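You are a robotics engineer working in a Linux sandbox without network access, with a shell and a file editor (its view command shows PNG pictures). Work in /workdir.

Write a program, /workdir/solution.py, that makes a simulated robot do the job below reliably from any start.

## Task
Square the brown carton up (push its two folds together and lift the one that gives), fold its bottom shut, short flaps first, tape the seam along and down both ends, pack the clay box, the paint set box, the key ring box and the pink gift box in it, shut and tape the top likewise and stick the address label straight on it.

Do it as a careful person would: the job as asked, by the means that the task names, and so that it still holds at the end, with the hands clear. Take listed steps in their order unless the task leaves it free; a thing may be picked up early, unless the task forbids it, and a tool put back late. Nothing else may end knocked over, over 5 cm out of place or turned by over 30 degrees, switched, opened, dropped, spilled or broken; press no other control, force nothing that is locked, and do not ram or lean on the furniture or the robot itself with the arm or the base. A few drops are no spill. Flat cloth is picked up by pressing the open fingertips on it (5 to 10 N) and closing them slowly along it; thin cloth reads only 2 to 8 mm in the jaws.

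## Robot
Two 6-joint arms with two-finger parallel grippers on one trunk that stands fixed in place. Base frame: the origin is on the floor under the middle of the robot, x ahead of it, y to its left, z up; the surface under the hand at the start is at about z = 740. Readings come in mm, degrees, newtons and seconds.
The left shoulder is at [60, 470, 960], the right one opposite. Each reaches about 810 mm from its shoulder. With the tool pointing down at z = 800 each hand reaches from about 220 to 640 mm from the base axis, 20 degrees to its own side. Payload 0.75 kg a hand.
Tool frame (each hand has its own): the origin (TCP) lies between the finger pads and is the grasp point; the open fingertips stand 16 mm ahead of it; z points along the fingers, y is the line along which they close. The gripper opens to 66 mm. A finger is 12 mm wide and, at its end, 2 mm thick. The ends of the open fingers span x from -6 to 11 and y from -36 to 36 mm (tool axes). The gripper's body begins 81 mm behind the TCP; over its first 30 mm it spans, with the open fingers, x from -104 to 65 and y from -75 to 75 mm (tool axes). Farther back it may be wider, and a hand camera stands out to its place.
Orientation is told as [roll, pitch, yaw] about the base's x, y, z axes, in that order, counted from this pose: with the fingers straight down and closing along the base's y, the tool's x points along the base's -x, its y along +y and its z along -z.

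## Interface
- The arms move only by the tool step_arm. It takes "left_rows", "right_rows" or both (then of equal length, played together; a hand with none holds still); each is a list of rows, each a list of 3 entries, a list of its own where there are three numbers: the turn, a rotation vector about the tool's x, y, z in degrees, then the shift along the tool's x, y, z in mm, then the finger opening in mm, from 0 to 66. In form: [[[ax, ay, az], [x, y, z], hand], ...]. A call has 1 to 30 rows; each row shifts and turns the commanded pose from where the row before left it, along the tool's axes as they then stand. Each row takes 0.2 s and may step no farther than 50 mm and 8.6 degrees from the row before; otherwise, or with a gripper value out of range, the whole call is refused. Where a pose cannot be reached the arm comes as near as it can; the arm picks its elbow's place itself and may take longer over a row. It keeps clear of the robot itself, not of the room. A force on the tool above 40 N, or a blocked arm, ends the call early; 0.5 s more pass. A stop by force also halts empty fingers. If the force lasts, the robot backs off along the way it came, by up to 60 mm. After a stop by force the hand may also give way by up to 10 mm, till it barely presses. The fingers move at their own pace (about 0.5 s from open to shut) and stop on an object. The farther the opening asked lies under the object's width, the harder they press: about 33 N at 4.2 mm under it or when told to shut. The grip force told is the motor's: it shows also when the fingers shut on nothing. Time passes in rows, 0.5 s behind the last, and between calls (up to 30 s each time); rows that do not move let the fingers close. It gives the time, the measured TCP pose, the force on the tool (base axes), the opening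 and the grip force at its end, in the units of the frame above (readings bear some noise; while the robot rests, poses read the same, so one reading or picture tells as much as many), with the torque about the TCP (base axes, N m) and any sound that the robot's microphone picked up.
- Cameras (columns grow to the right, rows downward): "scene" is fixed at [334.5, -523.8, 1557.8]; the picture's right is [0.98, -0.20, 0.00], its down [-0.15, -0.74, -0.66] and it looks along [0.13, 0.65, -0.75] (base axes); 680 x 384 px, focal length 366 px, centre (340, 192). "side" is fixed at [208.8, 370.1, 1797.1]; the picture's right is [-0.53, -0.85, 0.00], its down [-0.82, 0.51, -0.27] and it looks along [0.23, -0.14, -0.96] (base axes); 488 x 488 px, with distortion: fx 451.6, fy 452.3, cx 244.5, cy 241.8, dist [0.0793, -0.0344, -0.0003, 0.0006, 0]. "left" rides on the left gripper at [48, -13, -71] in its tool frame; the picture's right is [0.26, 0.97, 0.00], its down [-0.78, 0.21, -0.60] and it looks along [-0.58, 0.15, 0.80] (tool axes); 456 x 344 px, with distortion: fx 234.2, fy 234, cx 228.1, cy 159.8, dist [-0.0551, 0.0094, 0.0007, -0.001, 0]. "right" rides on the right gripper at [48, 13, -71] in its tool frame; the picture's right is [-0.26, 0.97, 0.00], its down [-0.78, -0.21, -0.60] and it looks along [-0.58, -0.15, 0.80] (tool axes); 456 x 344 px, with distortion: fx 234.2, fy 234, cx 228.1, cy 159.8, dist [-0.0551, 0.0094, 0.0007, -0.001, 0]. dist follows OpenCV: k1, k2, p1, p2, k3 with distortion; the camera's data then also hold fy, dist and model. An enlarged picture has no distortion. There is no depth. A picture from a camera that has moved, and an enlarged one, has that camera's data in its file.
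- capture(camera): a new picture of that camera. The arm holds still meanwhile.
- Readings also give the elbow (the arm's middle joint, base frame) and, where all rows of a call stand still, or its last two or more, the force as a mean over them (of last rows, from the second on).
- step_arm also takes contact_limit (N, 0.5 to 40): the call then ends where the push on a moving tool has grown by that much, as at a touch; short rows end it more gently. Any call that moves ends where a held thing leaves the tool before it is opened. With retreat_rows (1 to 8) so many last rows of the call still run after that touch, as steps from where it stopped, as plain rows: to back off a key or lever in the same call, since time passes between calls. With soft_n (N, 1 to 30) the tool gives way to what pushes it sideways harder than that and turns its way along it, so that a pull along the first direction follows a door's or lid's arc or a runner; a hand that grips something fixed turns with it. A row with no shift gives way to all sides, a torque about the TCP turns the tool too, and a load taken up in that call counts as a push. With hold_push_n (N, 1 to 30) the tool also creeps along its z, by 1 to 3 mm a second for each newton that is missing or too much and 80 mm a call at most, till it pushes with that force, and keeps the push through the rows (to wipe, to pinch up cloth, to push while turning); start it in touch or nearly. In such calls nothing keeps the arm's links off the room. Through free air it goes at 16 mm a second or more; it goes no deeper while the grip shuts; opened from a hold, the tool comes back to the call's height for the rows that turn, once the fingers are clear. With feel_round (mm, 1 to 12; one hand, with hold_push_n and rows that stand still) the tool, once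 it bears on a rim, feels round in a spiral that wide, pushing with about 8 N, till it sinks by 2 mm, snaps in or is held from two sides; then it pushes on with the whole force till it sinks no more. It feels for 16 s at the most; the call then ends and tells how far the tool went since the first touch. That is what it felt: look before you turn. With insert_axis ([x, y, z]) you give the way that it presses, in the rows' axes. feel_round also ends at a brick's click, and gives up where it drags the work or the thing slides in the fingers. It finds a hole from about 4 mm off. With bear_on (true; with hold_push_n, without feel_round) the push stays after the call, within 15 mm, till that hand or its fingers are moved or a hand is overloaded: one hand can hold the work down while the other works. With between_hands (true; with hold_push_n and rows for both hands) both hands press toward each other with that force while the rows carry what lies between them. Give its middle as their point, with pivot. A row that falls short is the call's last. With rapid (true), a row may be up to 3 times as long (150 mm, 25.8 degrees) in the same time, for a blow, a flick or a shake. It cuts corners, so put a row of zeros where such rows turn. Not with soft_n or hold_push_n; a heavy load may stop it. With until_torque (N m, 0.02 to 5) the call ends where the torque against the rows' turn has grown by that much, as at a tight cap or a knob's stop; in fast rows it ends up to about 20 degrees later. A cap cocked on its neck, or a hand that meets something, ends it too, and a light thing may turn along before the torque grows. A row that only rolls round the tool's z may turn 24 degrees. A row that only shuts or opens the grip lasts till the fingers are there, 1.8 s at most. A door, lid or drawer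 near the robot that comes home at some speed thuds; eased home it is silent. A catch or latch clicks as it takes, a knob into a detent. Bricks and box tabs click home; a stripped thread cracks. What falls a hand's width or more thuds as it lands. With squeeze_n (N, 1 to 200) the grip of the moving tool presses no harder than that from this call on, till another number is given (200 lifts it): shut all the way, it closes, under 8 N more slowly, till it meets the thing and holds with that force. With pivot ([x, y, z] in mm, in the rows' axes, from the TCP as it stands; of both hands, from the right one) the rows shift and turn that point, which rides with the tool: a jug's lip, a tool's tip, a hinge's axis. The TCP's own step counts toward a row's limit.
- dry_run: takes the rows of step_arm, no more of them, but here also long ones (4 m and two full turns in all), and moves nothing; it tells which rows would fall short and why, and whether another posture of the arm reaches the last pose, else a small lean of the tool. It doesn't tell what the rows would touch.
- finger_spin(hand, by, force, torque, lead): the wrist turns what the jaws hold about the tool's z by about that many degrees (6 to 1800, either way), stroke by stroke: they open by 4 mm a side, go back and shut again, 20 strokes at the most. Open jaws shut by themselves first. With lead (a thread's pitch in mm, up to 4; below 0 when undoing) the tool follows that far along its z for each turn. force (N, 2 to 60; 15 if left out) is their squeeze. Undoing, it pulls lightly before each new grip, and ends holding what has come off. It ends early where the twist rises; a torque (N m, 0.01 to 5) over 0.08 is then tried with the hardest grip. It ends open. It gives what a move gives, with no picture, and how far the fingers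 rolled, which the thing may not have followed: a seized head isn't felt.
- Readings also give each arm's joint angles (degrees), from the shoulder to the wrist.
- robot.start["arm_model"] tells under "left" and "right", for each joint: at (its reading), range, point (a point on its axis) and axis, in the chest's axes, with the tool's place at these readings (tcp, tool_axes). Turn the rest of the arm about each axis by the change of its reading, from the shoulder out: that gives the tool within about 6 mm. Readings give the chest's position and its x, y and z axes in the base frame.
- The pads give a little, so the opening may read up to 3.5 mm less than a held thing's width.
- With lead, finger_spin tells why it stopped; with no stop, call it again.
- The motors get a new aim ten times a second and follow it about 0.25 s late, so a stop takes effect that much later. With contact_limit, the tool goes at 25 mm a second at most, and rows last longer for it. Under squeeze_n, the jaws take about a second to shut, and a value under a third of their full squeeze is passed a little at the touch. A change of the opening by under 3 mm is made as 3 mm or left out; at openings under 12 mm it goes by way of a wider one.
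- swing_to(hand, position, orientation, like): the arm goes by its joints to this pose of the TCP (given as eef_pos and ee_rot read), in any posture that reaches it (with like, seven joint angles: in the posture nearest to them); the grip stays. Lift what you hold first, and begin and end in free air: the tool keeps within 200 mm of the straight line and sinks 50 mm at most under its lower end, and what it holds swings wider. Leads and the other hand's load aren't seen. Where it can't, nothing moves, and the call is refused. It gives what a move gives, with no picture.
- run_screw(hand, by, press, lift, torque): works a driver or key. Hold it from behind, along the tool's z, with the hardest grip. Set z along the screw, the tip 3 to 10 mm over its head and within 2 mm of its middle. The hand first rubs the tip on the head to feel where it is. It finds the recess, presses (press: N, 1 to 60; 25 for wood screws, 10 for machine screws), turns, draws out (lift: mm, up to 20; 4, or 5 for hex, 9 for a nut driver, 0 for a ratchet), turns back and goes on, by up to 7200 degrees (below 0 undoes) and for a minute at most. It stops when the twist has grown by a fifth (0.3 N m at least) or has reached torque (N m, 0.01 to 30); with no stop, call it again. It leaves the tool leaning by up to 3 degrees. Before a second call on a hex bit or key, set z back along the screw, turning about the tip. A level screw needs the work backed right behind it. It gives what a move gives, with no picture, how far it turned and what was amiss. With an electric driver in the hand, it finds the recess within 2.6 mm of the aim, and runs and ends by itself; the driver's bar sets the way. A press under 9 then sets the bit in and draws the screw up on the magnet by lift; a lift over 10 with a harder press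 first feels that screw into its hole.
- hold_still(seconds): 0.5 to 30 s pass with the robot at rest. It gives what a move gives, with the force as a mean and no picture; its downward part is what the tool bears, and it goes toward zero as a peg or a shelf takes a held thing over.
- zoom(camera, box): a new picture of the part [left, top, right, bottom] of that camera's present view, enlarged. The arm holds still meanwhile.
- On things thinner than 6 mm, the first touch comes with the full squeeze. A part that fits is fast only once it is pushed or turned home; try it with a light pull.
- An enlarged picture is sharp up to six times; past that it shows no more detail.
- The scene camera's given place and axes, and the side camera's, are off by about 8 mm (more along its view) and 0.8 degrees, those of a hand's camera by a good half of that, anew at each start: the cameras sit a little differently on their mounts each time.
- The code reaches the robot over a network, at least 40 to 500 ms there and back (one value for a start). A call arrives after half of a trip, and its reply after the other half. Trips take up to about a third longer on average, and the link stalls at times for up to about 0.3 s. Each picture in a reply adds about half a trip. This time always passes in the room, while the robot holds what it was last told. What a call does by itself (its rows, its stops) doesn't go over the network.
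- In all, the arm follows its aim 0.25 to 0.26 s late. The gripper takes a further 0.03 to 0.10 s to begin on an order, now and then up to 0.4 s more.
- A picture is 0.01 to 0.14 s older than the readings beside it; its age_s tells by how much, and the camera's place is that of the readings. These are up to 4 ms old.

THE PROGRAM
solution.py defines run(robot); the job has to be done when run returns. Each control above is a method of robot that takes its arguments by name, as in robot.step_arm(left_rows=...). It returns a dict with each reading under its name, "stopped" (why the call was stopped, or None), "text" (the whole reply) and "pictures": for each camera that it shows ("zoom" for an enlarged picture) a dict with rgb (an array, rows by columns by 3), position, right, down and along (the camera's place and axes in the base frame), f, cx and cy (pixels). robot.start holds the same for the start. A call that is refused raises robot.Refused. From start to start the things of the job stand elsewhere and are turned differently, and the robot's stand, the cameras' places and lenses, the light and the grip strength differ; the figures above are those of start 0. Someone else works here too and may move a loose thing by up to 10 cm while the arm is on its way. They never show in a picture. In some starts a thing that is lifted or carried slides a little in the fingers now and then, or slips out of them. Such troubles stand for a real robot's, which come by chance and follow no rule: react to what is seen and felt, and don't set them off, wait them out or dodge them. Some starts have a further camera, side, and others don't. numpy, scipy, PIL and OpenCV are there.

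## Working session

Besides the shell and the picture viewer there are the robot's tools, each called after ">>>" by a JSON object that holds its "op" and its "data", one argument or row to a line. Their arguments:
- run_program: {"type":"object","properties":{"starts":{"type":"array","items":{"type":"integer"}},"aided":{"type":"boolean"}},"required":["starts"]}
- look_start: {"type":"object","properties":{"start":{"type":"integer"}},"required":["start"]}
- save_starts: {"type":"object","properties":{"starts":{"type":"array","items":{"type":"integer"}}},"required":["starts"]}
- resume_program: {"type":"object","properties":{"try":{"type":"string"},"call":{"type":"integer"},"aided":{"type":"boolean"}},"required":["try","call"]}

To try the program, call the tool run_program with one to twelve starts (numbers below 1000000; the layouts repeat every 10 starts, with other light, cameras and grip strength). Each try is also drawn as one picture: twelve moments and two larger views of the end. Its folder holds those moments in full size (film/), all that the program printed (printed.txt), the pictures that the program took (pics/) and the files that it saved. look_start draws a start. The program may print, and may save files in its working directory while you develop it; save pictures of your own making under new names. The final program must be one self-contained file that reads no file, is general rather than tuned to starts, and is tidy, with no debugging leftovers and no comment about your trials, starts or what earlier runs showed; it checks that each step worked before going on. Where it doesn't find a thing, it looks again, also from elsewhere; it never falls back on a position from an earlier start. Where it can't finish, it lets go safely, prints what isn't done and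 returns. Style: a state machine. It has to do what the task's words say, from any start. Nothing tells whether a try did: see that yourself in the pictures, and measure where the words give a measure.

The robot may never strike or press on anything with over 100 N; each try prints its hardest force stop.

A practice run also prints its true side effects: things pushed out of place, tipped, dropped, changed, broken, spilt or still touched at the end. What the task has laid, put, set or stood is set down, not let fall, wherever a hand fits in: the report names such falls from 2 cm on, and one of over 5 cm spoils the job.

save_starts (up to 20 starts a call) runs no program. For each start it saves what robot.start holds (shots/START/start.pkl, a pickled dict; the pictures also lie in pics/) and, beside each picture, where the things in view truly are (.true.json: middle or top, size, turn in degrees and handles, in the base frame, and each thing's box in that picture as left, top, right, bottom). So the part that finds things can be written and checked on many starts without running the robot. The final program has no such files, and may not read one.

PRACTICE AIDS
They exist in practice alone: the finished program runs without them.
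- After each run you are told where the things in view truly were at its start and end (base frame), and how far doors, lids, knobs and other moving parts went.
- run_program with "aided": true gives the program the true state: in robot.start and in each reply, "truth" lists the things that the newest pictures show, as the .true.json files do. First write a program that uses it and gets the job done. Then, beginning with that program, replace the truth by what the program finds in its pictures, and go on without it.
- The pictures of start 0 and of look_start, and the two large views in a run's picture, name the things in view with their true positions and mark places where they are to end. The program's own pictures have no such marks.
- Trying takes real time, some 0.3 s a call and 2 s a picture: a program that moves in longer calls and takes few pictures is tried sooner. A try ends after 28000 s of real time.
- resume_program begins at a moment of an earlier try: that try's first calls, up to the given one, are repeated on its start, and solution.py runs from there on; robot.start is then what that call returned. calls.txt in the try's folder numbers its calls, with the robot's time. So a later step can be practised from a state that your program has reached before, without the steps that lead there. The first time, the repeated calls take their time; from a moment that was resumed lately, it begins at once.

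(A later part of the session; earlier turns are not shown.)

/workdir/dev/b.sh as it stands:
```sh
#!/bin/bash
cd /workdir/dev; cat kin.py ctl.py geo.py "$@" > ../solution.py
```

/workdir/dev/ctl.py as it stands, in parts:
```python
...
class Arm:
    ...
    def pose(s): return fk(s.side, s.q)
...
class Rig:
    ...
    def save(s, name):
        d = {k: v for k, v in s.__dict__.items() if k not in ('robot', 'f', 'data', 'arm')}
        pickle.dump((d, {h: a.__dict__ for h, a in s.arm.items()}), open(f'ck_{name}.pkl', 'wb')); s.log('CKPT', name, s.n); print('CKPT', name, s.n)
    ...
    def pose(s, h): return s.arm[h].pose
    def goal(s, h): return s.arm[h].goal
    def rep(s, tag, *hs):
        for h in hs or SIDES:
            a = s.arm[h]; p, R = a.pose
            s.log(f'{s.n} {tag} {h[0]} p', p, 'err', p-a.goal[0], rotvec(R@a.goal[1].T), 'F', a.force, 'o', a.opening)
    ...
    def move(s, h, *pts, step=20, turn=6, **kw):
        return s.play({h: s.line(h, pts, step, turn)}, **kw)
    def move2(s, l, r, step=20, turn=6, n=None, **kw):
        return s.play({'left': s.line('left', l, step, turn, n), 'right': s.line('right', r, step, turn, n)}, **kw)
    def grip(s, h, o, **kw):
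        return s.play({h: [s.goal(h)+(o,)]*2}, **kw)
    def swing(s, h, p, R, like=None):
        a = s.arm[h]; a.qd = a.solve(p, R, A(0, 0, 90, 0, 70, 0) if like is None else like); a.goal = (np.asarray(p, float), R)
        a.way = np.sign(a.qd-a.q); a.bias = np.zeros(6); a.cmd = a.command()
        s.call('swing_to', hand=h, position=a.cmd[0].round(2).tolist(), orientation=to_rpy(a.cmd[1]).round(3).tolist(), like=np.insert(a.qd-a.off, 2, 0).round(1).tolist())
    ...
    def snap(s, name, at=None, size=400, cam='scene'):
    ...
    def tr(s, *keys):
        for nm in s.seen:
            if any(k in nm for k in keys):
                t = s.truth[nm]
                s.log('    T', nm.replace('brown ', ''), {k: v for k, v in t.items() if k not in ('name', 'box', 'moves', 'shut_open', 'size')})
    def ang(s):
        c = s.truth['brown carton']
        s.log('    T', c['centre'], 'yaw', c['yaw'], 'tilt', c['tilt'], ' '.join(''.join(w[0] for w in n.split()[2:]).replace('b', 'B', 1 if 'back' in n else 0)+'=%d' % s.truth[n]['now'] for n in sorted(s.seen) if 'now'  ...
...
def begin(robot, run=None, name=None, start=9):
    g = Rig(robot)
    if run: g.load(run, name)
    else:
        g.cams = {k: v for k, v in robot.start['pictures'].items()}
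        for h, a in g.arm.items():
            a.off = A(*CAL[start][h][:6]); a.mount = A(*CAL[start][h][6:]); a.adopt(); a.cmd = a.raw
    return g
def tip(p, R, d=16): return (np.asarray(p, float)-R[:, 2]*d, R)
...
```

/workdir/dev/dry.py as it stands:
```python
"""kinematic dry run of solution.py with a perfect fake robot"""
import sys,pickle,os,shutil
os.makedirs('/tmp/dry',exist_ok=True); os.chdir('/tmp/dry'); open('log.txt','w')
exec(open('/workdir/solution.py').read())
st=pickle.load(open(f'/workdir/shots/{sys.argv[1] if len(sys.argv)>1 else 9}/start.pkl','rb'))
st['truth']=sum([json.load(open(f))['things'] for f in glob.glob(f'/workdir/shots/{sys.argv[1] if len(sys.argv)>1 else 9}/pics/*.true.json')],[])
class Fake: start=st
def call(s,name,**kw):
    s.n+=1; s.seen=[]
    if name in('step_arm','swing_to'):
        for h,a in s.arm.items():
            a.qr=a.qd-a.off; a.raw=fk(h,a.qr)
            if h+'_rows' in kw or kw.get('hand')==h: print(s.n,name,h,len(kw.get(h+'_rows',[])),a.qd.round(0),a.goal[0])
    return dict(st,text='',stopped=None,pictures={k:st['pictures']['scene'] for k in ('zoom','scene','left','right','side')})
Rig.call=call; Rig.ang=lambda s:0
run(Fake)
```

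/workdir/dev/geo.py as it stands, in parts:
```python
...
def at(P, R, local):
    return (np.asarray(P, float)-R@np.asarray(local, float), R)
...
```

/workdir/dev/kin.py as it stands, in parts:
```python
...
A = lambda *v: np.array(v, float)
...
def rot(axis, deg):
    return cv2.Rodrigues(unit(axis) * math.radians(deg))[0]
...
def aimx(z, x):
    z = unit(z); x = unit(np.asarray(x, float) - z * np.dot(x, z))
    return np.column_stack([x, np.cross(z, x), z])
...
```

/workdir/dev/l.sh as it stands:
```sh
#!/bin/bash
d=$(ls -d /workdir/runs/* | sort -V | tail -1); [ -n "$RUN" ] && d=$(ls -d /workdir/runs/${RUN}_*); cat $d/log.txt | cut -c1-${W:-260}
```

View /workdir/pics/m.png

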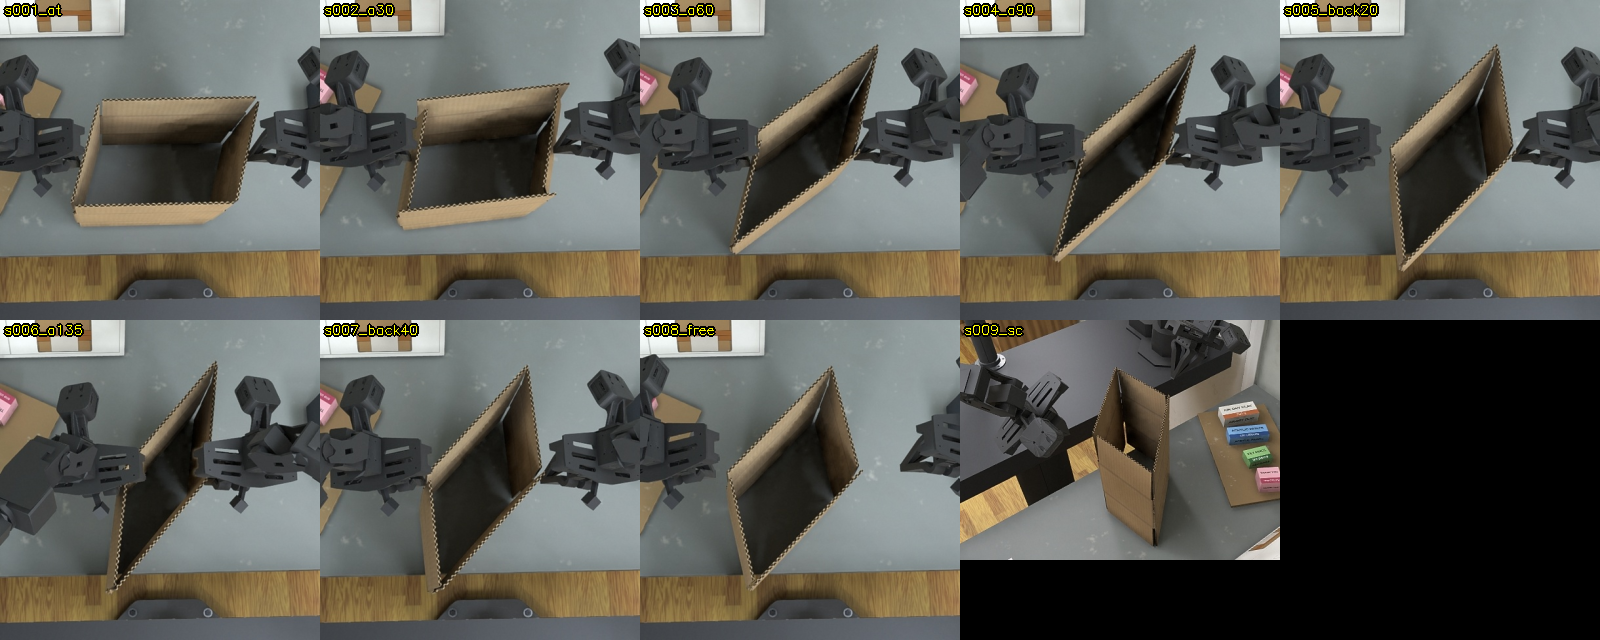

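```bash
cd /workdir/dev; cat > t19.py <<'EOF'
def run(robot):
    g = begin(robot, '029', 'stand'); C = A(380, 99, 930)
    def look(n): g.rep(n); g.snap(n, C, 480, cam='side'); g.ang()
    O = A(378, 99, 913.5)
    def w(al, r=30, out=0, tilt=None):
        a = math.radians(al); res = []
        t = np.interp(al, [0, 90, 130], [50, 45, 25]) if tilt is None else tilt
        out = out+3.5+6*abs(math.sin(math.radians(90-t-al)))
        for sg in (1, -1):
            R = rot(X, -sg*t)@aimx(-Z, -sg*Y)
            res.append(at(O+A(0, sg*(110-r*math.sin(a)+out*math.cos(a)), r*math.cos(a)+out*math.sin(a)), R, (0, 0, 16))+(66,))
        return res
    def go(ws, **kw): g.move2([x[0] for x in ws], [x[1] for x in ws], **kw)
    s = w(0, out=40)
    g.move('left', (g.goal('left')[0]+A(-30, 80, 40),))
    g.swing('left', s[0][0]+Z*70, s[0][1], like=A(30, 0, 100, 30, 70, 90)); g.swing('right', s[1][0]+Z*70, s[1][1], like=A(50, 0, 100, 30, 70, 90))
    go([s, w(0, out=12)], step=10); look('at')
    go([w(0, out=-8)], step=2); look('sq')
    last = 0
    for al in (30, 60, 90):
        go([w(a, out=np.interp(a, [0, 60, 90], [-8, -8, -2])) for a in np.arange(last+5, al+1, 5)]); look(f'a{al}'); last = al
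    g.save('a90')
    go([w(a) for a in np.arange(85, 19, -5)]); look('back20')
    go([w(a) for a in np.arange(25, 131, 5)]); look('a130')
    go([w(a) for a in np.arange(125, 39, -5)]); look('back40')
    g.move2([(g.goal('left')[0]+A(0, 40, 70),)], [(g.goal('right')[0]+A(0, -40, 70),)]); look('free'); g.snap('sc', C, 500); g.tr('bottom', 'wall')
    g.save('free')
EOF
./b.sh t19.py; python3 dry.py 9 | cut -c1-100 | sed -n '2,3p;14,20p'
```

```text
65 swing_to left 0 [  9.  -3. 115.  54.  70.  78.] [ 378.   268.6 1023.8]
66 swing_to right 0 [ 38.  11.  97.  52.  50. 101.] [ 378.   -70.6 1023.8]
CKPT a90 76
77 step_arm left 14 [ 18.   5. 119.  60.  56.  72.] [378.  216.1 954.1]
77 step_arm right 14 [43. 22. 94. 56. 41. 97.] [378.  -18.1 954.1]
79 step_arm left 22 [ 32.  10. 109.  28.  50. 106.] [378.  187.  915.6]
79 step_arm right 22 [ 51.  34.  71.  18.  56. 134.] [378.   11.  915.6]
81 step_arm left 18 [ 20.   6. 118.  59.  54.  74.] [378.  204.4 949.6]
81 step_arm right 18 [ 45.  24.  91.  53.  41. 100.] [378.   -6.4 949.6]
```

>>> {"op": "resume_program", "data": {
  "try": "runs/029_start9",
  "call": 63,
  "aided": true
}}

```text
start 9: the program ran to its end; ended at 132 s after 22 calls; force stops 0; side effects: none; picture: runs/031_start9/film.png
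truly, at the start (base frame, mm): brown carton middle [430.0, 100.0, 742.0], turned -90.0 degrees; clay box middle [344.0, 476.0, 765.0], turned 67.0 degrees; brown carton inside top [385.0, 100.0, 818.0], turned -90.0 degrees; paint set box middle [415.0, 441.0, 763.0], turned 60.0 degrees; key ring box middle [487.0, 406.0, 761.0], turned 70.0 degrees; pink gift box middle [559.0, 371.0, 767.0], turned 57.0 degrees; address label middle [469.0, -250.0, 815.0], turned -90.0 degrees; brown carton back bottom flap middle [341.0, -50.0, 751.0], turned to 0.0 degrees (shut 90.0, open 0.0); brown carton back wall middle [430.0, -50.0, 751.0], turned to 178.0 degrees (shut 90.0, open 0.0); brown carton front bottom flap middle [341.0, 100.0, 742.0], turned to 0.0 degrees (shut 90.0, open 0.0); brown carton left bottom flap middle [345.0, 135.0, 748.0], turned to 0.0 degrees (shut 90.0, open 0.0); order ware board middle [449.0, 419.0, 744.0], turned 64.0 degrees; brown carton left wall middle [430.0, 135.0, 748.0], turned to 2.0 degrees (shut 90.0, open 0.0); door lever middle [89.0, 671.0, 1021.0], turned to -0.0 degrees (shut 0.0, open 40.0); brown carton back top flap middle [519.0, -50.0, 751.0], turned to 0.0 degrees (shut 90.0, open 0.0); brown carton front top flap middle [519.0, 100.0, 742.0], turned to 0.0 degrees (shut 90.0, open 0.0)
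truly, at the end (base frame, mm): brown carton middle [316.0, 48.0, 866.0], turned -32.0 degrees; clay box middle [344.0, 476.0, 765.0], turned 67.0 degrees; brown carton inside top [357.0, 113.0, 911.0], turned -32.0 degrees; paint set box middle [415.0, 441.0, 763.0], turned 60.0 degrees; key ring box middle [487.0, 406.0, 761.0], turned 70.0 degrees; pink gift box middle [559.0, 371.0, 767.0], turned 57.0 degrees; address label middle [469.0, -250.0, 815.0], turned -90.0 degrees; brown carton front bottom flap middle [316.0, 48.0, 955.0], turned to 0.1 degrees (shut 90.0, open 0.0); brown carton right bottom flap middle [477.0, 27.0, 951.0], turned to 1.1 degrees (shut 90.0, open 0.0); brown carton left bottom flap middle [289.0, 145.0, 951.0], turned to 1.4 degrees (shut 90.0, open 0.0); brown carton back bottom flap middle [449.0, 124.0, 955.0], turned to 0.3 degrees (shut 90.0, open 0.0); brown carton right wall middle [477.0, 27.0, 866.0], turned to 61.0 degrees (shut 90.0, open 0.0); brown carton left wall middle [289.0, 146.0, 866.0], turned to 61.0 degrees (shut 90.0, open 0.0); brown carton back wall middle [449.0, 124.0, 866.0], turned to 119.0 degrees (shut 90.0, open 0.0); brown carton front top flap middle [317.0, 48.0, 778.0], turned to 0.3 degrees (shut 90.0, open 0.0); brown carton right top flap middle [477.0, 26.0, 782.0], turned to -0.0 degrees (shut 90.0, open 0.0)
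truly, parts that move: brown carton back bottom flap turns from 90 (shut) to 0 (open) degrees: 0 at the start, 0 to 0.3 on the way, 0.3 at the end; brown carton back wall turns from 90 (shut) to 0 (open) degrees: 178 at the start, 105.7 to 178 on the way, 119 at the end; brown carton front bottom flap turns from 90 (shut) to 0 (open) degrees: 0 at the start, 0 to 0.1 on the way, 0.1 at the end; brown carton left bottom flap turns from 90 (shut) to 0 (open) degrees: 0 at the start, 0 to 1.6 on the way, 1.4 at the end; brown carton left wall turns from 90 (shut) to 0 (open) degrees: 2 at the start, 2 to 74.3 on the way, 61 at the end; door lever turns from 0 (shut) to 40 (open) degrees: -0 at the start, -0 to -0 on the way, -0 at the end; brown carton back top flap turns from 90 (shut) to 0 (open) degrees: 0 at the start, 0 to 0 on the way, 0 at the end; brown carton front top flap turns from 90 (shut) to 0 (open) degrees: 0 at the start, 0 to 1.4 on the way, 0.3 at the end
CKPT a90 76
CKPT free 85
```

```bash
cd /workdir/dev; ./l.sh | cut -c1-220; python3 mos.py 5 320 's0*.jpg'
```

```text
67 at l p [376.4 241.6 952.2] err [-1.6  1.  -1.6] [0.1 0.5 0.1] F [-5.6  1.9  1.2] o 65.9
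67 at r p [376.6 -44.9 953.1] err [-1.4 -2.3 -0.7] [-0.2  0.  -0.2] F [-6.2 -6.4 -0.2] o 65.9
    T [304.0, 119.0, 866.0] yaw -90.0 tilt 90 Bbf=0 Bw=105 fbf=0 lbf=0 ltf=0 lw=74 rbf=0 rtf=0 rw=74
69 sq l p [378.6 222.7 951.3] err [ 0.6  2.  -2.5] [0.  0.1 0.1] F [-5.1  4.   0.8] o 65.9
69 sq r p [379.7 -25.8 951.7] err [ 1.7 -3.2 -2. ] [-0.5  0.2 -0.4] F [-6.2 -7.7  0.6] o 65.9
    T [303.0, 100.0, 866.0] yaw -72.0 tilt 90 Bbf=0 Bw=108 fbf=0 lbf=1 ltf=0 lw=71 rbf=1 rtf=0 rw=71
71 a30 l p [379.1 205.  946.7] err [ 1.1  1.9 -1.8] [-0.1  0.3  0.3] F [-5.5  4.7  0.7] o 65.9
71 a30 r p [381.5  -8.2 948.2] err [ 3.5 -3.1 -0.3] [-0.1  0.1 -0.4] F [-7.1 -7.6  0.2] o 65.9
    T [305.0, 85.0, 866.0] yaw -46.0 tilt 90 Bbf=0 Bw=123 fbf=0 lbf=1 ltf=0 lw=56 rbf=1 rtf=0 rw=56
73 a60 l p [378.7 194.7 935.3] err [ 0.7  1.4 -1.8] [0.1 0.2 0.1] F [-5.9  4.9  1.3] o 65.9
73 a60 r p [379.9   1.1 937.2] err [ 1.9 -3.6  0.2] [-0.1 -0.  -0.5] F [-6.3 -8.   1. ] o 65.9
    T [307.0, 82.0, 866.0] yaw -36.0 tilt 90 Bbf=0 Bw=131 fbf=0 lbf=1 ltf=0 lw=48 rbf=1 rtf=0 rw=48
75 a90 l p [378.6 191.6 927.6] err [ 0.6  1.3 -2.9] [0.1 0.3 0.3] F [-6.   4.9  1.9] o 65.9
75 a90 r p [380.9   4.3 930. ] err [ 2.9 -3.4 -0.6] [-0.1  0.1 -0.6] F [-6.  -8.2  0.9] o 65.9
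    T [308.0, 81.0, 866.0] yaw -33.0 tilt 90 Bbf=0 Bw=133 fbf=0 lbf=1 ltf=0 lw=46 rbf=1 rtf=0 rw=46
CKPT a90 76
77 back20 l p [377.6 215.2 954.3] err [-0.4 -1.   0.1] [ 0.1 -0.2 -0.2] F [ 8.2 -3.8 -2.8] o 65.9
77 back20 r p [374.7 -17.4 953.4] err [-3.3  0.7 -0.7] [-0.1  0.1  0.2] F [ 8.2  9.1 -3. ] o 65.9
    T [311.0, 72.0, 866.0] yaw -35.0 tilt 90 Bbf=0 Bw=124 fbf=0 lbf=1 ltf=0 lw=55 rbf=1 rtf=0 rw=55
79 a130 l p [379.4 186.2 921.6] err [ 1.4 -0.8  6. ] [-0.7 -0.2  0.6] F [-7.2  7.2  9.4] o 65.9
79 a130 r p [380.9  10.7 923.8] err [ 2.9 -0.2  8.3] [ 0.7 -0.3 -0.2] F [ -7.2 -10.2   2.8] o 65.9
    T [309.0, 78.0, 866.0] yaw -28.0 tilt 90 Bbf=0 Bw=135 fbf=0 ftf=0 lbf=1 ltf=0 lw=44 rbf=1 rw=44
81 back40 l p [377.3 203.5 949.9] err [-0.7 -0.9  0.3] [ 0.2  0.1 -0.3] F [ 7.5 -3.3 -3.2] o 65.9
81 back40 r p [376.8  -5.8 949.3] err [-1.2  0.6 -0.3] [-0.2  0.   0.1] F [ 8.1 10.1 -3.2] o 65.9
    T [316.0, 59.0, 869.0] yaw -30.0 tilt 91 Bbf=0 Bw=122 fbf=0 ftf=0 lbf=1 lw=57 rbf=1 rtf=0 rw=57
83 free l p [ 377.4  243.  1019.8] err [-0.6 -1.4  0.1] [ 0.1 -0.2 -0.2] F [ 0.7 -0.9 -4.8] o 65.9
83 free r p [ 375.3  -45.7 1018.5] err [-2.7  0.8 -1.1] [-0.3  0.2  0. ] F [ 0.2  2.1 -5.3] o 65.9
    T [316.0, 48.0, 866.0] yaw -32.0 tilt 90 Bbf=0 Bw=119 fbf=0 ftf=0 lbf=1 lw=61 rbf=1 rtf=0 rw=61
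    T carton front bottom flap {'centre': [316.0, 48.0, 955.0], 'handles': [[286.0, 67.0, 985.0]], 'axis': [-0.85, 0.53, 0.0], 'pivot': [316.0, 48.0, 917.0], 'now': 0.1}
    T carton right bottom flap {'centre': [477.0, 27.0, 951.0], 'handles': [[456.0, 16.0, 981.0]], 'axis': [-0.87, -0.49, 0.0], 'pivot': [477.0, 26.0, 913.0], 'now': 1.1}
    T carton left bottom flap {'centre': [289.0, 145.0, 951.0], 'handles': [[310.0, 156.0, 981.0]], 'axis': [0.87, 0.49, 0.0], 'pivot': [289.0, 146.0, 913.0], 'now': 1.4}
    T carton back bottom flap {'centre': [449.0, 124.0, 955.0], 'handles': [[479.0, 105.0, 985.0]], 'axis': [0.85, -0.53, 0.0], 'pivot': [449.0, 124.0, 917.0], 'now': 0.3}
    T carton right wall {'centre': [477.0, 27.0, 866.0], 'axis': [0.0, 0.0, 1.0], 'pivot': [411.0, -9.0, 866.0], 'now': 61.0}
    T carton left wall {'centre': [289.0, 146.0, 866.0], 'axis': [0.0, 0.0, 1.0], 'pivot': [355.0, 181.0, 866.0], 'now': 61.0}
    T carton back wall {'centre': [449.0, 124.0, 866.0], 'axis': [0.0, 0.0, 1.0], 'pivot': [542.0, 65.0, 866.0], 'now': 119.0}
CKPT free 85
/workdir/runs/031_start9 10 (640, 1600, 3)
```

View /workdir/pics/m.png

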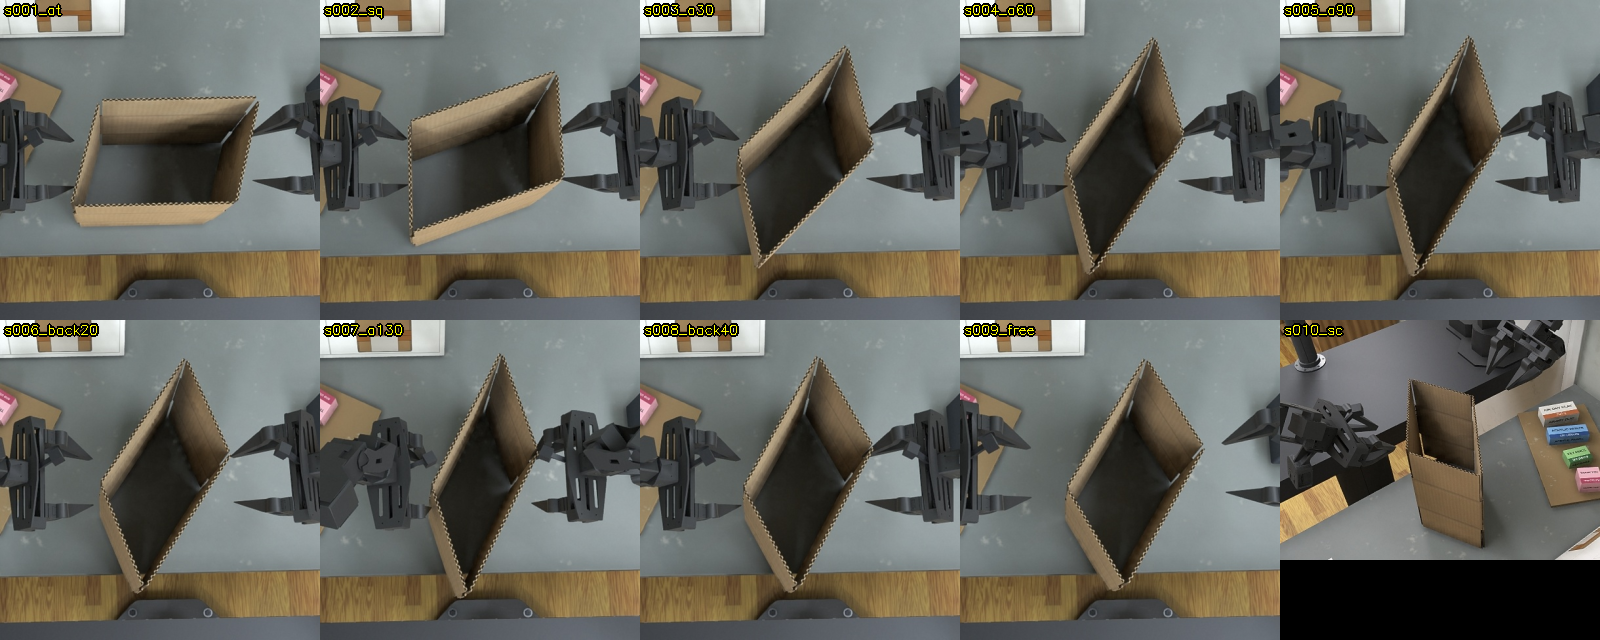

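```bash
cd /workdir/dev
cat > t20.py <<'EOF'
def run(robot):
    g = begin(robot, '029', 'stand'); C = A(380, 110, 930)
    def look(n): g.rep(n); g.snap(n, C, 480, cam='side'); g.ang()
    RL = aimx(-Z, -Y)
    g.move('left', tip(A(304, 150, 1015), RL)+(30,), tip(A(304, 150, 912), RL), step=12); g.grip('left', 0); look('held')
    g.save('held')
    O = A(351, 9, 913.5)
    def w(al, r=40, out=0, tilt=None):
        a = math.radians(al); sg = -1
        t = np.interp(al, [0, 90, 130], [55, 55, 35]) if tilt is None else tilt
        out = out+3.5+6*abs(math.sin(math.radians(90-t-al)))
        R = rot(X, -sg*t)@aimx(-Z, -sg*Y)
        return at(O+A(0, sg*(-r*math.sin(a)+out*math.cos(a)), r*math.cos(a)+out*math.sin(a)), R, (0, 0, 16))+(66,)
    s = w(0, out=50)
    g.swing('right', s[0]+Z*70, s[1], like=A(50, 0, 100, 30, 70, 90))
    g.move('right', s, w(0, out=25), step=10); look('at')
    g.move('right', w(0, out=0), step=2); look('sq')
    last = 0
    for al in (15, 30, 60, 90):
        g.move('right', *[w(a, out=-2) for a in np.arange(last+5, al+1, 5)]); look(f'a{al}'); last = al
    g.save('a90')
    g.move('right', *[w(a) for a in np.arange(85, -1, -5)], w(0, out=20)); look('back'); g.tr('bottom', 'wall')
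    g.save('free')
EOF
./b.sh t20.py; python3 dry.py 9 | cut -c1-100
```

```text
64 step_arm left 30 [ 53.   8.  85.   0.  87. 143.] [ 304.  150. 1031.]
65 step_arm left 9 [ 53.  13.  99.  -0.  68. 143.] [304. 150. 928.]
66 step_arm left 2 [ 53.  13.  99.  -0.  68. 143.] [304. 150. 928.]
CKPT held 67
68 swing_to right 0 [ 40.   7. 102.  60.  46.  95.] [ 351.   -61.  1032.7]
69 step_arm right 10 [ 43.  16. 105.  71.  39.  82.] [351.  -36.  962.7]
71 step_arm right 13 [ 45.  19. 101.  70.  38.  86.] [351.  -11.  962.7]
73 step_arm right 3 [47. 20. 98. 69. 37. 88.] [351.    2.8 962.2]
75 step_arm right 3 [48. 22. 96. 68. 36. 89.] [351.   14.1 958.3]
77 step_arm right 6 [49. 25. 94. 69. 35. 88.] [351.   28.5 946.2]
79 step_arm right 6 [50. 28. 93. 72. 34. 85.] [351.   35.9 929.1]
CKPT a90 80
81 step_arm right 19 [ 43.  16. 104.  71.  39.  83.] [351.  -31.  962.7]
CKPT free 82
```

>>> {"op": "resume_program", "data": {
  "try": "runs/029_start9",
  "call": 63,
  "aided": true
}}

```text
start 9: the program ran to its end; ended at 129 s after 19 calls; force stops 0; side effects: carton is still touched; carton front bottom is still touched; picture: runs/032_start9/film.png
truly, at the start (base frame, mm): brown carton middle [430.0, 100.0, 742.0], turned -90.0 degrees; clay box middle [344.0, 476.0, 765.0], turned 67.0 degrees; brown carton inside top [385.0, 100.0, 818.0], turned -90.0 degrees; paint set box middle [415.0, 441.0, 763.0], turned 60.0 degrees; key ring box middle [487.0, 406.0, 761.0], turned 70.0 degrees; pink gift box middle [559.0, 371.0, 767.0], turned 57.0 degrees; address label middle [469.0, -250.0, 815.0], turned -90.0 degrees; brown carton back bottom flap middle [341.0, -50.0, 751.0], turned to 0.0 degrees (shut 90.0, open 0.0); brown carton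 back wall middle [430.0, -50.0, 751.0], turned to 178.0 degrees (shut 90.0, open 0.0); brown carton front bottom flap middle [341.0, 100.0, 742.0], turned to 0.0 degrees (shut 90.0, open 0.0); brown carton left bottom flap middle [345.0, 135.0, 748.0], turned to 0.0 degrees (shut 90.0, open 0.0); order ware board middle [449.0, 419.0, 744.0], turned 64.0 degrees; brown carton left wall middle [430.0, 135.0, 748.0], turned to 2.0 degrees (shut 90.0, open 0.0); door lever middle [89.0, 671.0, 1021.0], turned to -0.0 degrees (shut 0.0, open 40.0); brown carton back top flap middle [519.0, -50.0, 751.0], turned to 0.0 degrees (shut 90.0, open 0.0); brown carton front top flap middle [519.0, 100.0, 742.0], turned to 0.0 degrees (shut 90.0, open 0.0)
truly, at the end (base frame, mm): brown carton middle [300.0, 119.0, 866.0], turned -91.0 degrees; clay box middle [344.0, 477.0, 765.0], turned 67.0 degrees; brown carton inside top [376.0, 118.0, 912.0], turned -91.0 degrees; paint set box middle [415.0, 441.0, 763.0], turned 60.0 degrees; key ring box middle [487.0, 406.0, 761.0], turned 70.0 degrees; pink gift box middle [559.0, 371.0, 767.0], turned 57.0 degrees; address label middle [469.0, -250.0, 815.0], turned -90.0 degrees; brown carton right bottom flap middle [374.0, 0.0, 952.0], turned to 1.4 degrees (shut 90.0, open 0.0); brown carton front bottom flap middle [299.0, 119.0, 955.0], turned to -0.7 degrees (shut 90.0, open 0.0); brown carton right wall middle [374.0, -1.0, 867.0], turned to 84.1 degrees (shut 90.0, open 0.0); brown carton left bottom flap middle [377.0, 223.0, 952.0], turned to 0.0 degrees (shut 90.0, open 0.0); brown carton left wall middle [378.0, 223.0, 867.0], turned to 84.1 degrees (shut 90.0, open 0.0); brown carton front top flap middle [302.0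, 119.0, 778.0], turned to 2.1 degrees (shut 90.0, open 0.0); brown carton back bottom flap middle [452.0, 102.0, 956.0], turned to 0.3 degrees (shut 90.0, open 0.0); brown carton back wall middle [452.0, 102.0, 867.0], turned to 95.9 degrees (shut 90.0, open 0.0); brown carton left top flap middle [378.0, 223.0, 782.0], turned to 0.0 degrees (shut 90.0, open 0.0)
truly, parts that move: brown carton back bottom flap turns from 90 (shut) to 0 (open) degrees: 0 at the start, 0 to 0.3 on the way, 0.3 at the end; brown carton back wall turns from 90 (shut) to 0 (open) degrees: 178 at the start, 51.3 to 178 on the way, 95.9 at the end; brown carton front bottom flap turns from 90 (shut) to 0 (open) degrees: 0 at the start, -4.1 to 0.1 on the way, -0.7 at the end; brown carton left bottom flap turns from 90 (shut) to 0 (open) degrees: 0 at the start, 0 to 0 on the way, 0 at the end; brown carton left wall turns from 90 (shut) to 0 (open) degrees: 2 at the start, 2 to 128.7 on the way, 84.1 at the end; door lever turns from 0 (shut) to 40 (open) degrees: -0 at the start, -0 to -0 on the way, -0 at the end; brown carton back top flap turns from 90 (shut) to 0 (open) degrees: 0 at the start, 0 to 0 on the way, 0 at the end; brown carton front top flap turns from 90 (shut) to 0 (open) degrees: 0 at the start, 0 to 2.3 on the way, 2.1 at the end
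CKPT held 67
CKPT a90 80
CKPT free 82
```

```bash
cd /workdir/dev; ./l.sh | cut -c1-220; python3 mos.py 5 320 's0*.jpg'
```

```text
66 held l p [304.1 150.8 927.5] err [ 0.1  0.8 -0.5] [0.1 0.  0.3] F [ 0.9 -0.5  4.5] o 2.9
66 held r p [ 298.5 -351.1 1051.4] err [-1.5 -1.1  1.4] [ 0.1 -0.  -0.1] F [ 1.7  0.9 -0.1] o 65.9
    T [301.0, 119.0, 866.0] yaw -90.0 tilt 89 Bbf=0 Bw=105 fbf=0 ftf=1 lbf=0 ltf=0 lw=74 rbf=0 rw=74
CKPT held 67
69 at l p [304.1 150.2 927.9] err [ 0.1  0.2 -0.1] [ 0.  -0.1  0.2] F [-0.6  0.3  5.3] o 2.9
69 at r p [350.3 -36.8 961.2] err [-0.7 -0.7 -1.5] [-0.3  0.1  0.2] F [-5.7 -7.7  1.2] o 65.9
    T [302.0, 119.0, 866.0] yaw -90.0 tilt 89 Bbf=0 Bw=105 fbf=0 ftf=1 lbf=0 ltf=0 lw=74 rbf=0 rw=74
71 sq l p [304.3 149.9 927.9] err [ 0.3 -0.1 -0.1] [-0.  -0.2  0.2] F [0.2 2.1 4.9] o 2.9
71 sq r p [351.5 -13.5 960.9] err [ 0.5 -2.4 -1.8] [-0.2  0.2 -0.1] F [-5.6 -8.   0.8] o 65.9
    T [302.0, 119.0, 866.0] yaw -90.0 tilt 89 Bbf=0 Bw=91 fbf=0 ftf=1 lbf=0 lw=89 rbf=0 rtf=0 rw=89
73 a15 l p [304.9 150.3 927.9] err [ 0.9  0.3 -0.1] [-0.  -0.2  0.3] F [-0.8  2.   5.9] o 2.9
73 a15 r p [357.7  -4.5 961.2] err [ 6.7 -7.3 -1. ] [-0.4 -0.3 -0.5] F [ -5.  -12.    2.1] o 65.9
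    T [302.0, 119.0, 866.0] yaw -90.0 tilt 89 Bbf=0 Bw=89 fbf=0 ftf=1 lbf=0 lw=90 rbf=10 rtf=0 rw=90
75 a30 l p [305.1 150.5 927.9] err [ 1.1  0.5 -0.1] [ 0.  -0.2  0.2] F [-0.3  2.6  6.1] o 2.9
75 a30 r p [365.7   3.4 957.7] err [ 14.7 -10.7  -0.6] [-0.4 -0.4 -1.3] F [ -4.7 -11.3   2.5] o 65.7
    T [302.0, 119.0, 866.0] yaw -90.0 tilt 89 Bbf=0 Bw=74 fbf=0 ftf=1 lbf=0 lw=105 rbf=12 rtf=0 rw=105
77 a60 l p [304.  150.8 927.5] err [ 0.   0.8 -0.5] [ 0.2 -0.1 -0.1] F [-0.5  2.   6.3] o 2.9
77 a60 r p [374.4  13.1 948. ] err [ 23.4 -15.4   1.8] [-0.2 -0.7 -2.4] F [-0.7 -9.   4.5] o 65.4
    T [301.0, 120.0, 866.0] yaw -90.0 tilt 90 Bbf=0 Bw=61 fbf=-4 ftf=2 lbf=0 lw=118 rbf=12 rtf=0 rw=118
79 a90 l p [303.8 151.1 927.5] err [-0.2  1.1 -0.5] [ 0.3 -0.1 -0.3] F [-0.8  2.8  6.4] o 2.9
79 a90 r p [376.4  20.2 933.2] err [ 25.4 -15.7   4.1] [ 0.4 -0.6 -3.1] F [  0.5 -10.9   6. ] o 65.4
    T [301.0, 120.0, 866.0] yaw -90.0 tilt 90 Bbf=0 Bw=51 fbf=-3 ftf=2 lbf=0 lw=128 rbf=7 rtf=0 rw=128
CKPT a90 80
81 back l p [302.7 150.3 927.5] err [-1.3  0.3 -0.5] [ 0.1  0.1 -0.4] F [-1.2  0.9  5.4] o 2.9
81 back r p [351.6 -30.8 962.7] err [0.6 0.2 0. ] [-0.1 -0.3 -0. ] F [ 8.2  8.  -2. ] o 65.9
    T [300.0, 119.0, 866.0] yaw -91.0 tilt 90 Bbf=0 Bw=95 fbf=0 ftf=2 lbf=0 ltf=0 lw=84 rbf=1 rw=84
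    T carton right bottom flap {'centre': [374.0, 0.0, 952.0], 'handles': [[350.0, 3.0, 981.0]], 'axis': [-0.99, 0.12, -0.01], 'pivot': [374.0, -1.0, 914.0], 'now': 1.4}
    T carton front bottom flap {'centre': [299.0, 119.0, 955.0], 'handles': [[299.0, 155.0, 985.0]], 'axis': [0.01, 1.0, 0.0], 'pivot': [299.0, 119.0, 917.0], 'now': -0.7}
    T carton right wall {'centre': [374.0, -1.0, 867.0], 'axis': [-0.01, 0.0, 1.0], 'pivot': [300.0, 9.0, 866.0], 'now': 84.1}
    T carton left bottom flap {'centre': [377.0, 223.0, 952.0], 'handles': [[401.0, 220.0, 982.0]], 'axis': [0.99, -0.12, 0.01], 'pivot': [378.0, 223.0, 914.0], 'now': 0.0}
    T carton left wall {'centre': [378.0, 223.0, 867.0], 'axis': [-0.01, 0.0, 1.0], 'pivot': [452.0, 212.0, 867.0], 'now': 84.1}
    T carton back bottom flap {'centre': [451.0, 102.0, 956.0], 'handles': [[451.0, 66.0, 986.0]], 'axis': [-0.01, -1.0, 0.0], 'pivot': [452.0, 102.0, 918.0], 'now': 0.3}
    T carton back wall {'centre': [452.0, 102.0, 867.0], 'axis': [-0.01, 0.0, 1.0], 'pivot': [449.0, -8.0, 867.0], 'now': 95.9}
CKPT free 82
/workdir/runs/032_start9 8 (640, 1600, 3)
```

View /workdir/pics/m.png

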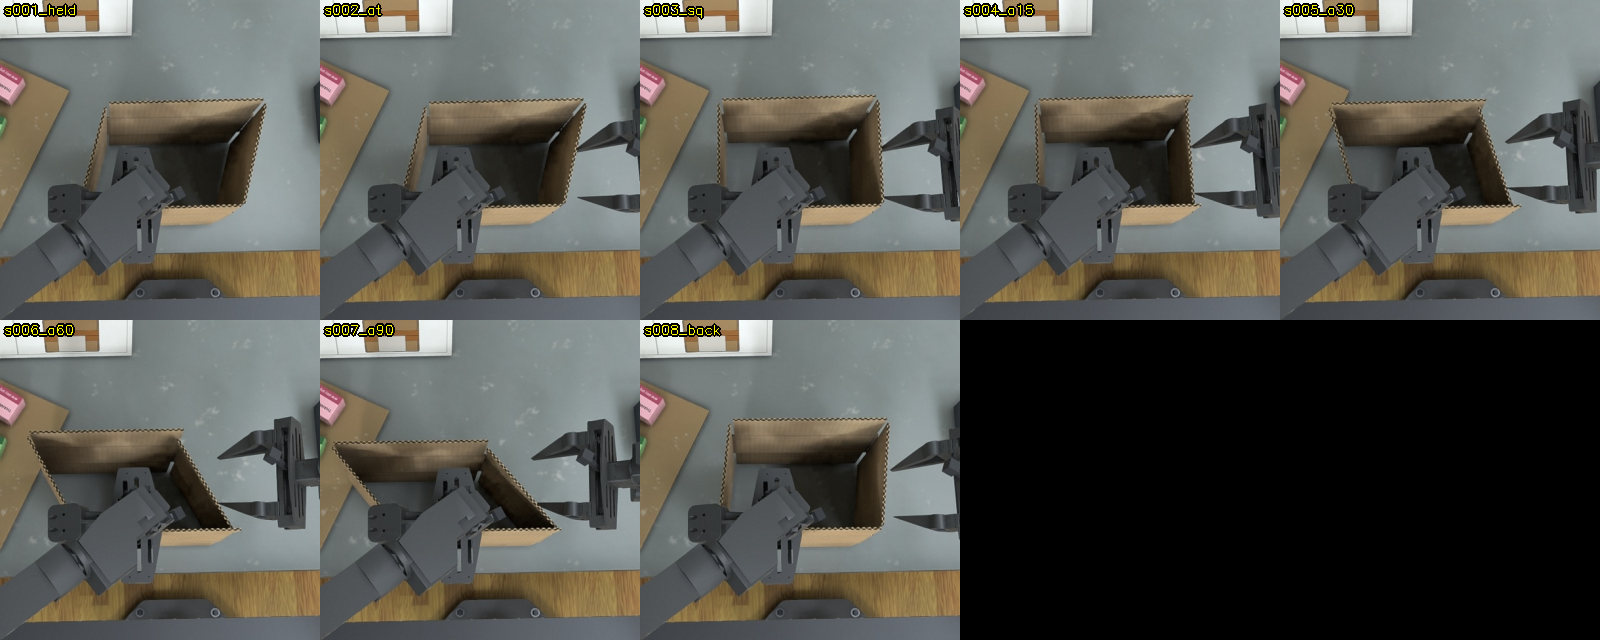

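```bash
cd /workdir/dev
cat > t21.py <<'EOF'
def run(robot):
    g = begin(robot, '032', 'free'); C = A(380, 110, 930)
    def look(n): g.rep(n, 'right'); g.snap(n, C, 480, cam='side'); g.ang()
    O = A(345, 8, 914)
    def w(al, r=60, out=0, tilt=None, dx=0):
        a = math.radians(al); sg = -1
        t = np.interp(al, [0, 60, 90], [55, 65, 70]) if tilt is None else tilt
        out = out+3.5+6*abs(math.sin(math.radians(90-t-al)))
        R = rot(X, -sg*t)@aimx(-Z, -sg*Y)
        return at(O+A(dx, sg*(-r*math.sin(a)+out*math.cos(a)), r*math.cos(a)+out*math.sin(a)), R, (0, 0, 16))+(66,)
    g.move('right', w(0, out=20), w(0), step=4); look('sq')
    last = 0; dx = 0
    for al in (10, 20, 30, 45, 60):
        g.move('right', *[w(a, out=-2, dx=dx) for a in np.arange(last+5, al+1, 5)]); look(f'a{al}'); last = al
        dx -= g.pose('right')[0][0]-O[0]
    g.save('a60')
    g.move('right', *[w(a) for a in np.arange(55, -1, -5)], w(0, out=20)); look('back')
    g.save('free')
EOF
./b.sh t21.py; python3 dry.py 9 | cut -c1-100 | tail -3
```

```text
CKPT a60 94
95 step_arm right 13 [ 44.  14. 104.  67.  40.  88.] [345.  -32.  983.2]
CKPT free 96
```

>>> {"op": "resume_program", "data": {
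  "try": "runs/032_start9",
  "call": 82,
  "aided": true
}}

```text
start 9: the program ran to its end; ended at 142 s after 14 calls; force stops 0; side effects: carton is still touched; carton front bottom is still touched; picture: runs/033_start9/film.png
truly, at the start (base frame, mm): brown carton middle [430.0, 100.0, 742.0], turned -90.0 degrees; clay box middle [344.0, 476.0, 765.0], turned 67.0 degrees; brown carton inside top [385.0, 100.0, 818.0], turned -90.0 degrees; paint set box middle [415.0, 441.0, 763.0], turned 60.0 degrees; key ring box middle [487.0, 406.0, 761.0], turned 70.0 degrees; pink gift box middle [559.0, 371.0, 767.0], turned 57.0 degrees; address label middle [469.0, -250.0, 815.0], turned -90.0 degrees; brown carton back bottom flap middle [341.0, -50.0, 751.0], turned to 0.0 degrees (shut 90.0, open 0.0); brown carton back wall middle [430.0, -50.0, 751.0], turned to 178.0 degrees (shut 90.0, open 0.0); brown carton front bottom flap middle [341.0, 100.0, 742.0], turned to 0.0 degrees (shut 90.0, open 0.0); brown carton left bottom flap middle [345.0, 135.0, 748.0], turned to 0.0 degrees (shut 90.0, open 0.0); order ware board middle [449.0, 419.0, 744.0], turned 64.0 degrees; brown carton left wall middle [430.0, 135.0, 748.0], turned to 2.0 degrees (shut 90.0, open 0.0); door lever middle [89.0, 671.0, 1021.0], turned to -0.0 degrees (shut 0.0, open 40.0); brown carton back top flap middle [519.0, -50.0, 751.0], turned to 0.0 degrees (shut 90.0, open 0.0); brown carton front top flap middle [519.0, 100.0, 742.0], turned to 0.0 degrees (shut 90.0, open 0.0)
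truly, at the end (base frame, mm): brown carton middle [303.0, 123.0, 866.0], turned -90.0 degrees; clay box middle [344.0, 477.0, 765.0], turned 67.0 degrees; brown carton inside top [380.0, 123.0, 911.0], turned -90.0 degrees; paint set box middle [415.0, 441.0, 763.0], turned 60.0 degrees; key ring box middle [487.0, 406.0, 761.0], turned 70.0 degrees; pink gift box middle [559.0, 371.0, 767.0], turned 57.0 degrees; address label middle [469.0, -250.0, 815.0], turned -90.0 degrees; brown carton front bottom flap middle [302.0, 123.0, 955.0], turned to -1.2 degrees (shut 90.0, open 0.0); brown carton right bottom flap middle [381.0, 16.0, 950.0], turned to 18.4 degrees (shut 90.0, open 0.0); brown carton left bottom flap middle [379.0, 227.0, 952.0], turned to 0.0 degrees (shut 90.0, open 0.0); brown carton left wall middle [379.0, 227.0, 867.0], turned to 84.1 degrees (shut 90.0, open 0.0); brown carton right wall middle [380.0, 4.0, 867.0], turned to 84.1 degrees (shut 90.0, open 0.0); brown carton front top flap middle [304.0, 123.0, 778.0], turned to 1.3 degrees (shut 90.0, open 0.0); brown carton back bottom flap middle [456.0, 108.0, 956.0], turned to 0.3 degrees (shut 90.0, open 0.0); brown carton back wall middle [456.0, 108.0, 867.0], turned to 95.9 degrees (shut 90.0, open 0.0); brown carton left top flap middle [379.0, 227.0, 782.0], turned to 0.0 degrees (shut 90.0, open 0.0)
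truly, parts that move: brown carton back bottom flap turns from 90 (shut) to 0 (open) degrees: 0 at the start, 0 to 0.3 on the way, 0.3 at the end; brown carton back wall turns from 90 (shut) to 0 (open) degrees: 178 at the start, 51.3 to 178 on the way, 95.9 at the end; brown carton front bottom flap turns from 90 (shut) to 0 (open) degrees: 0 at the start, -5.5 to 0.1 on the way, -1.2 at the end; brown carton left bottom flap turns from 90 (shut) to 0 (open) degrees: 0 at the start, 0 to 0 on the way, 0 at the end; brown carton left wall turns from 90 (shut) to 0 (open) degrees: 2 at the start, 2 to 128.7 on the way, 84.1 at the end; door lever turns from 0 (shut) to 40 (open) degrees: -0 at the start, -0 to -0 on the way, -0 at the end; brown carton back top flap turns from 90 (shut) to 0 (open) degrees: 0 at the start, 0 to 0 on the way, 0 at the end; brown carton front top flap turns from 90 (shut) to 0 (open) degrees: 0 at the start, 0 to 2.3 on the way, 1.3 at the end
CKPT a60 94
CKPT free 96
```

```bash
cd /workdir/dev; ./l.sh | cut -c1-220; python3 mos.py 7 230 's0*.jpg'
```

```text
83 sq r p [345.9 -14.4 980.9] err [ 0.9 -2.3 -2.3] [ 0.   0.2 -0.1] F [-5.4 -7.3 -0.3] o 65.9
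    T [300.0, 119.0, 866.0] yaw -91.0 tilt 90 Bbf=0 Bw=91 fbf=0 ftf=2 lbf=0 ltf=0 lw=88 rbf=1 rw=88
85 a10 r p [348.3  -3.3 980. ] err [ 3.3 -4.5 -2.6] [-0.5 -0.2 -0.1] F [-4.2 -8.2  0.9] o 65.9
    T [300.0, 119.0, 866.0] yaw -91.0 tilt 90 Bbf=0 Bw=88 fbf=0 ftf=2 lbf=0 ltf=0 lw=91 rbf=8 rw=91
87 a20 r p [348.6   6.4 978.3] err [ 7.  -5.9 -1.4] [-0.1 -0.3 -0.6] F [ -3.8 -11.2   1.7] o 65.9
    T [301.0, 120.0, 866.0] yaw -90.0 tilt 90 Bbf=0 Bw=88 fbf=0 ftf=2 lbf=0 ltf=0 lw=91 rbf=16 rw=91
89 a30 r p [348.5  15.4 973.3] err [10.5 -7.5 -1.4] [-0.5 -0.5 -0.8] F [ -4.7 -13.    2.4] o 65.9
    T [302.0, 120.0, 866.0] yaw -90.0 tilt 90 Bbf=0 Bw=89 fbf=-1 ftf=2 lbf=0 ltf=0 lw=90 rbf=24 rw=90
91 a45 r p [353.5  22.8 969.8] err [ 19.  -11.1   3.7] [ 0.  -0.6 -1.9] F [ -0.2 -10.4   6.1] o 65.9
    T [304.0, 123.0, 866.0] yaw -89.0 tilt 90 Bbf=0 Bw=91 fbf=-3 ftf=0 lbf=0 ltf=0 lw=89 rbf=31 rw=89
93 a60 r p [353.4  28.2 963.1] err [ 27.4 -14.8   8. ] [ 0.6  0.8 -3.9] F [ 3.1 -8.5  9. ] o 65.4
    T [304.0, 123.0, 866.0] yaw -90.0 tilt 90 Bbf=0 Bw=92 fbf=-5 ftf=1 lbf=0 ltf=0 lw=87 rbf=40 rw=87
CKPT a60 94
95 back r p [346.5 -32.3 982.1] err [ 1.5 -0.2 -1.1] [-0.  -0.1 -0. ] F [ 6.6  8.4 -3.1] o 65.9
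    T [303.0, 123.0, 866.0] yaw -90.0 tilt 90 Bbf=0 Bw=95 fbf=-1 ftf=1 lbf=0 ltf=0 lw=84 rbf=18 rw=84
CKPT free 96
/workdir/runs/033_start9 7 (230, 1610, 3)
```

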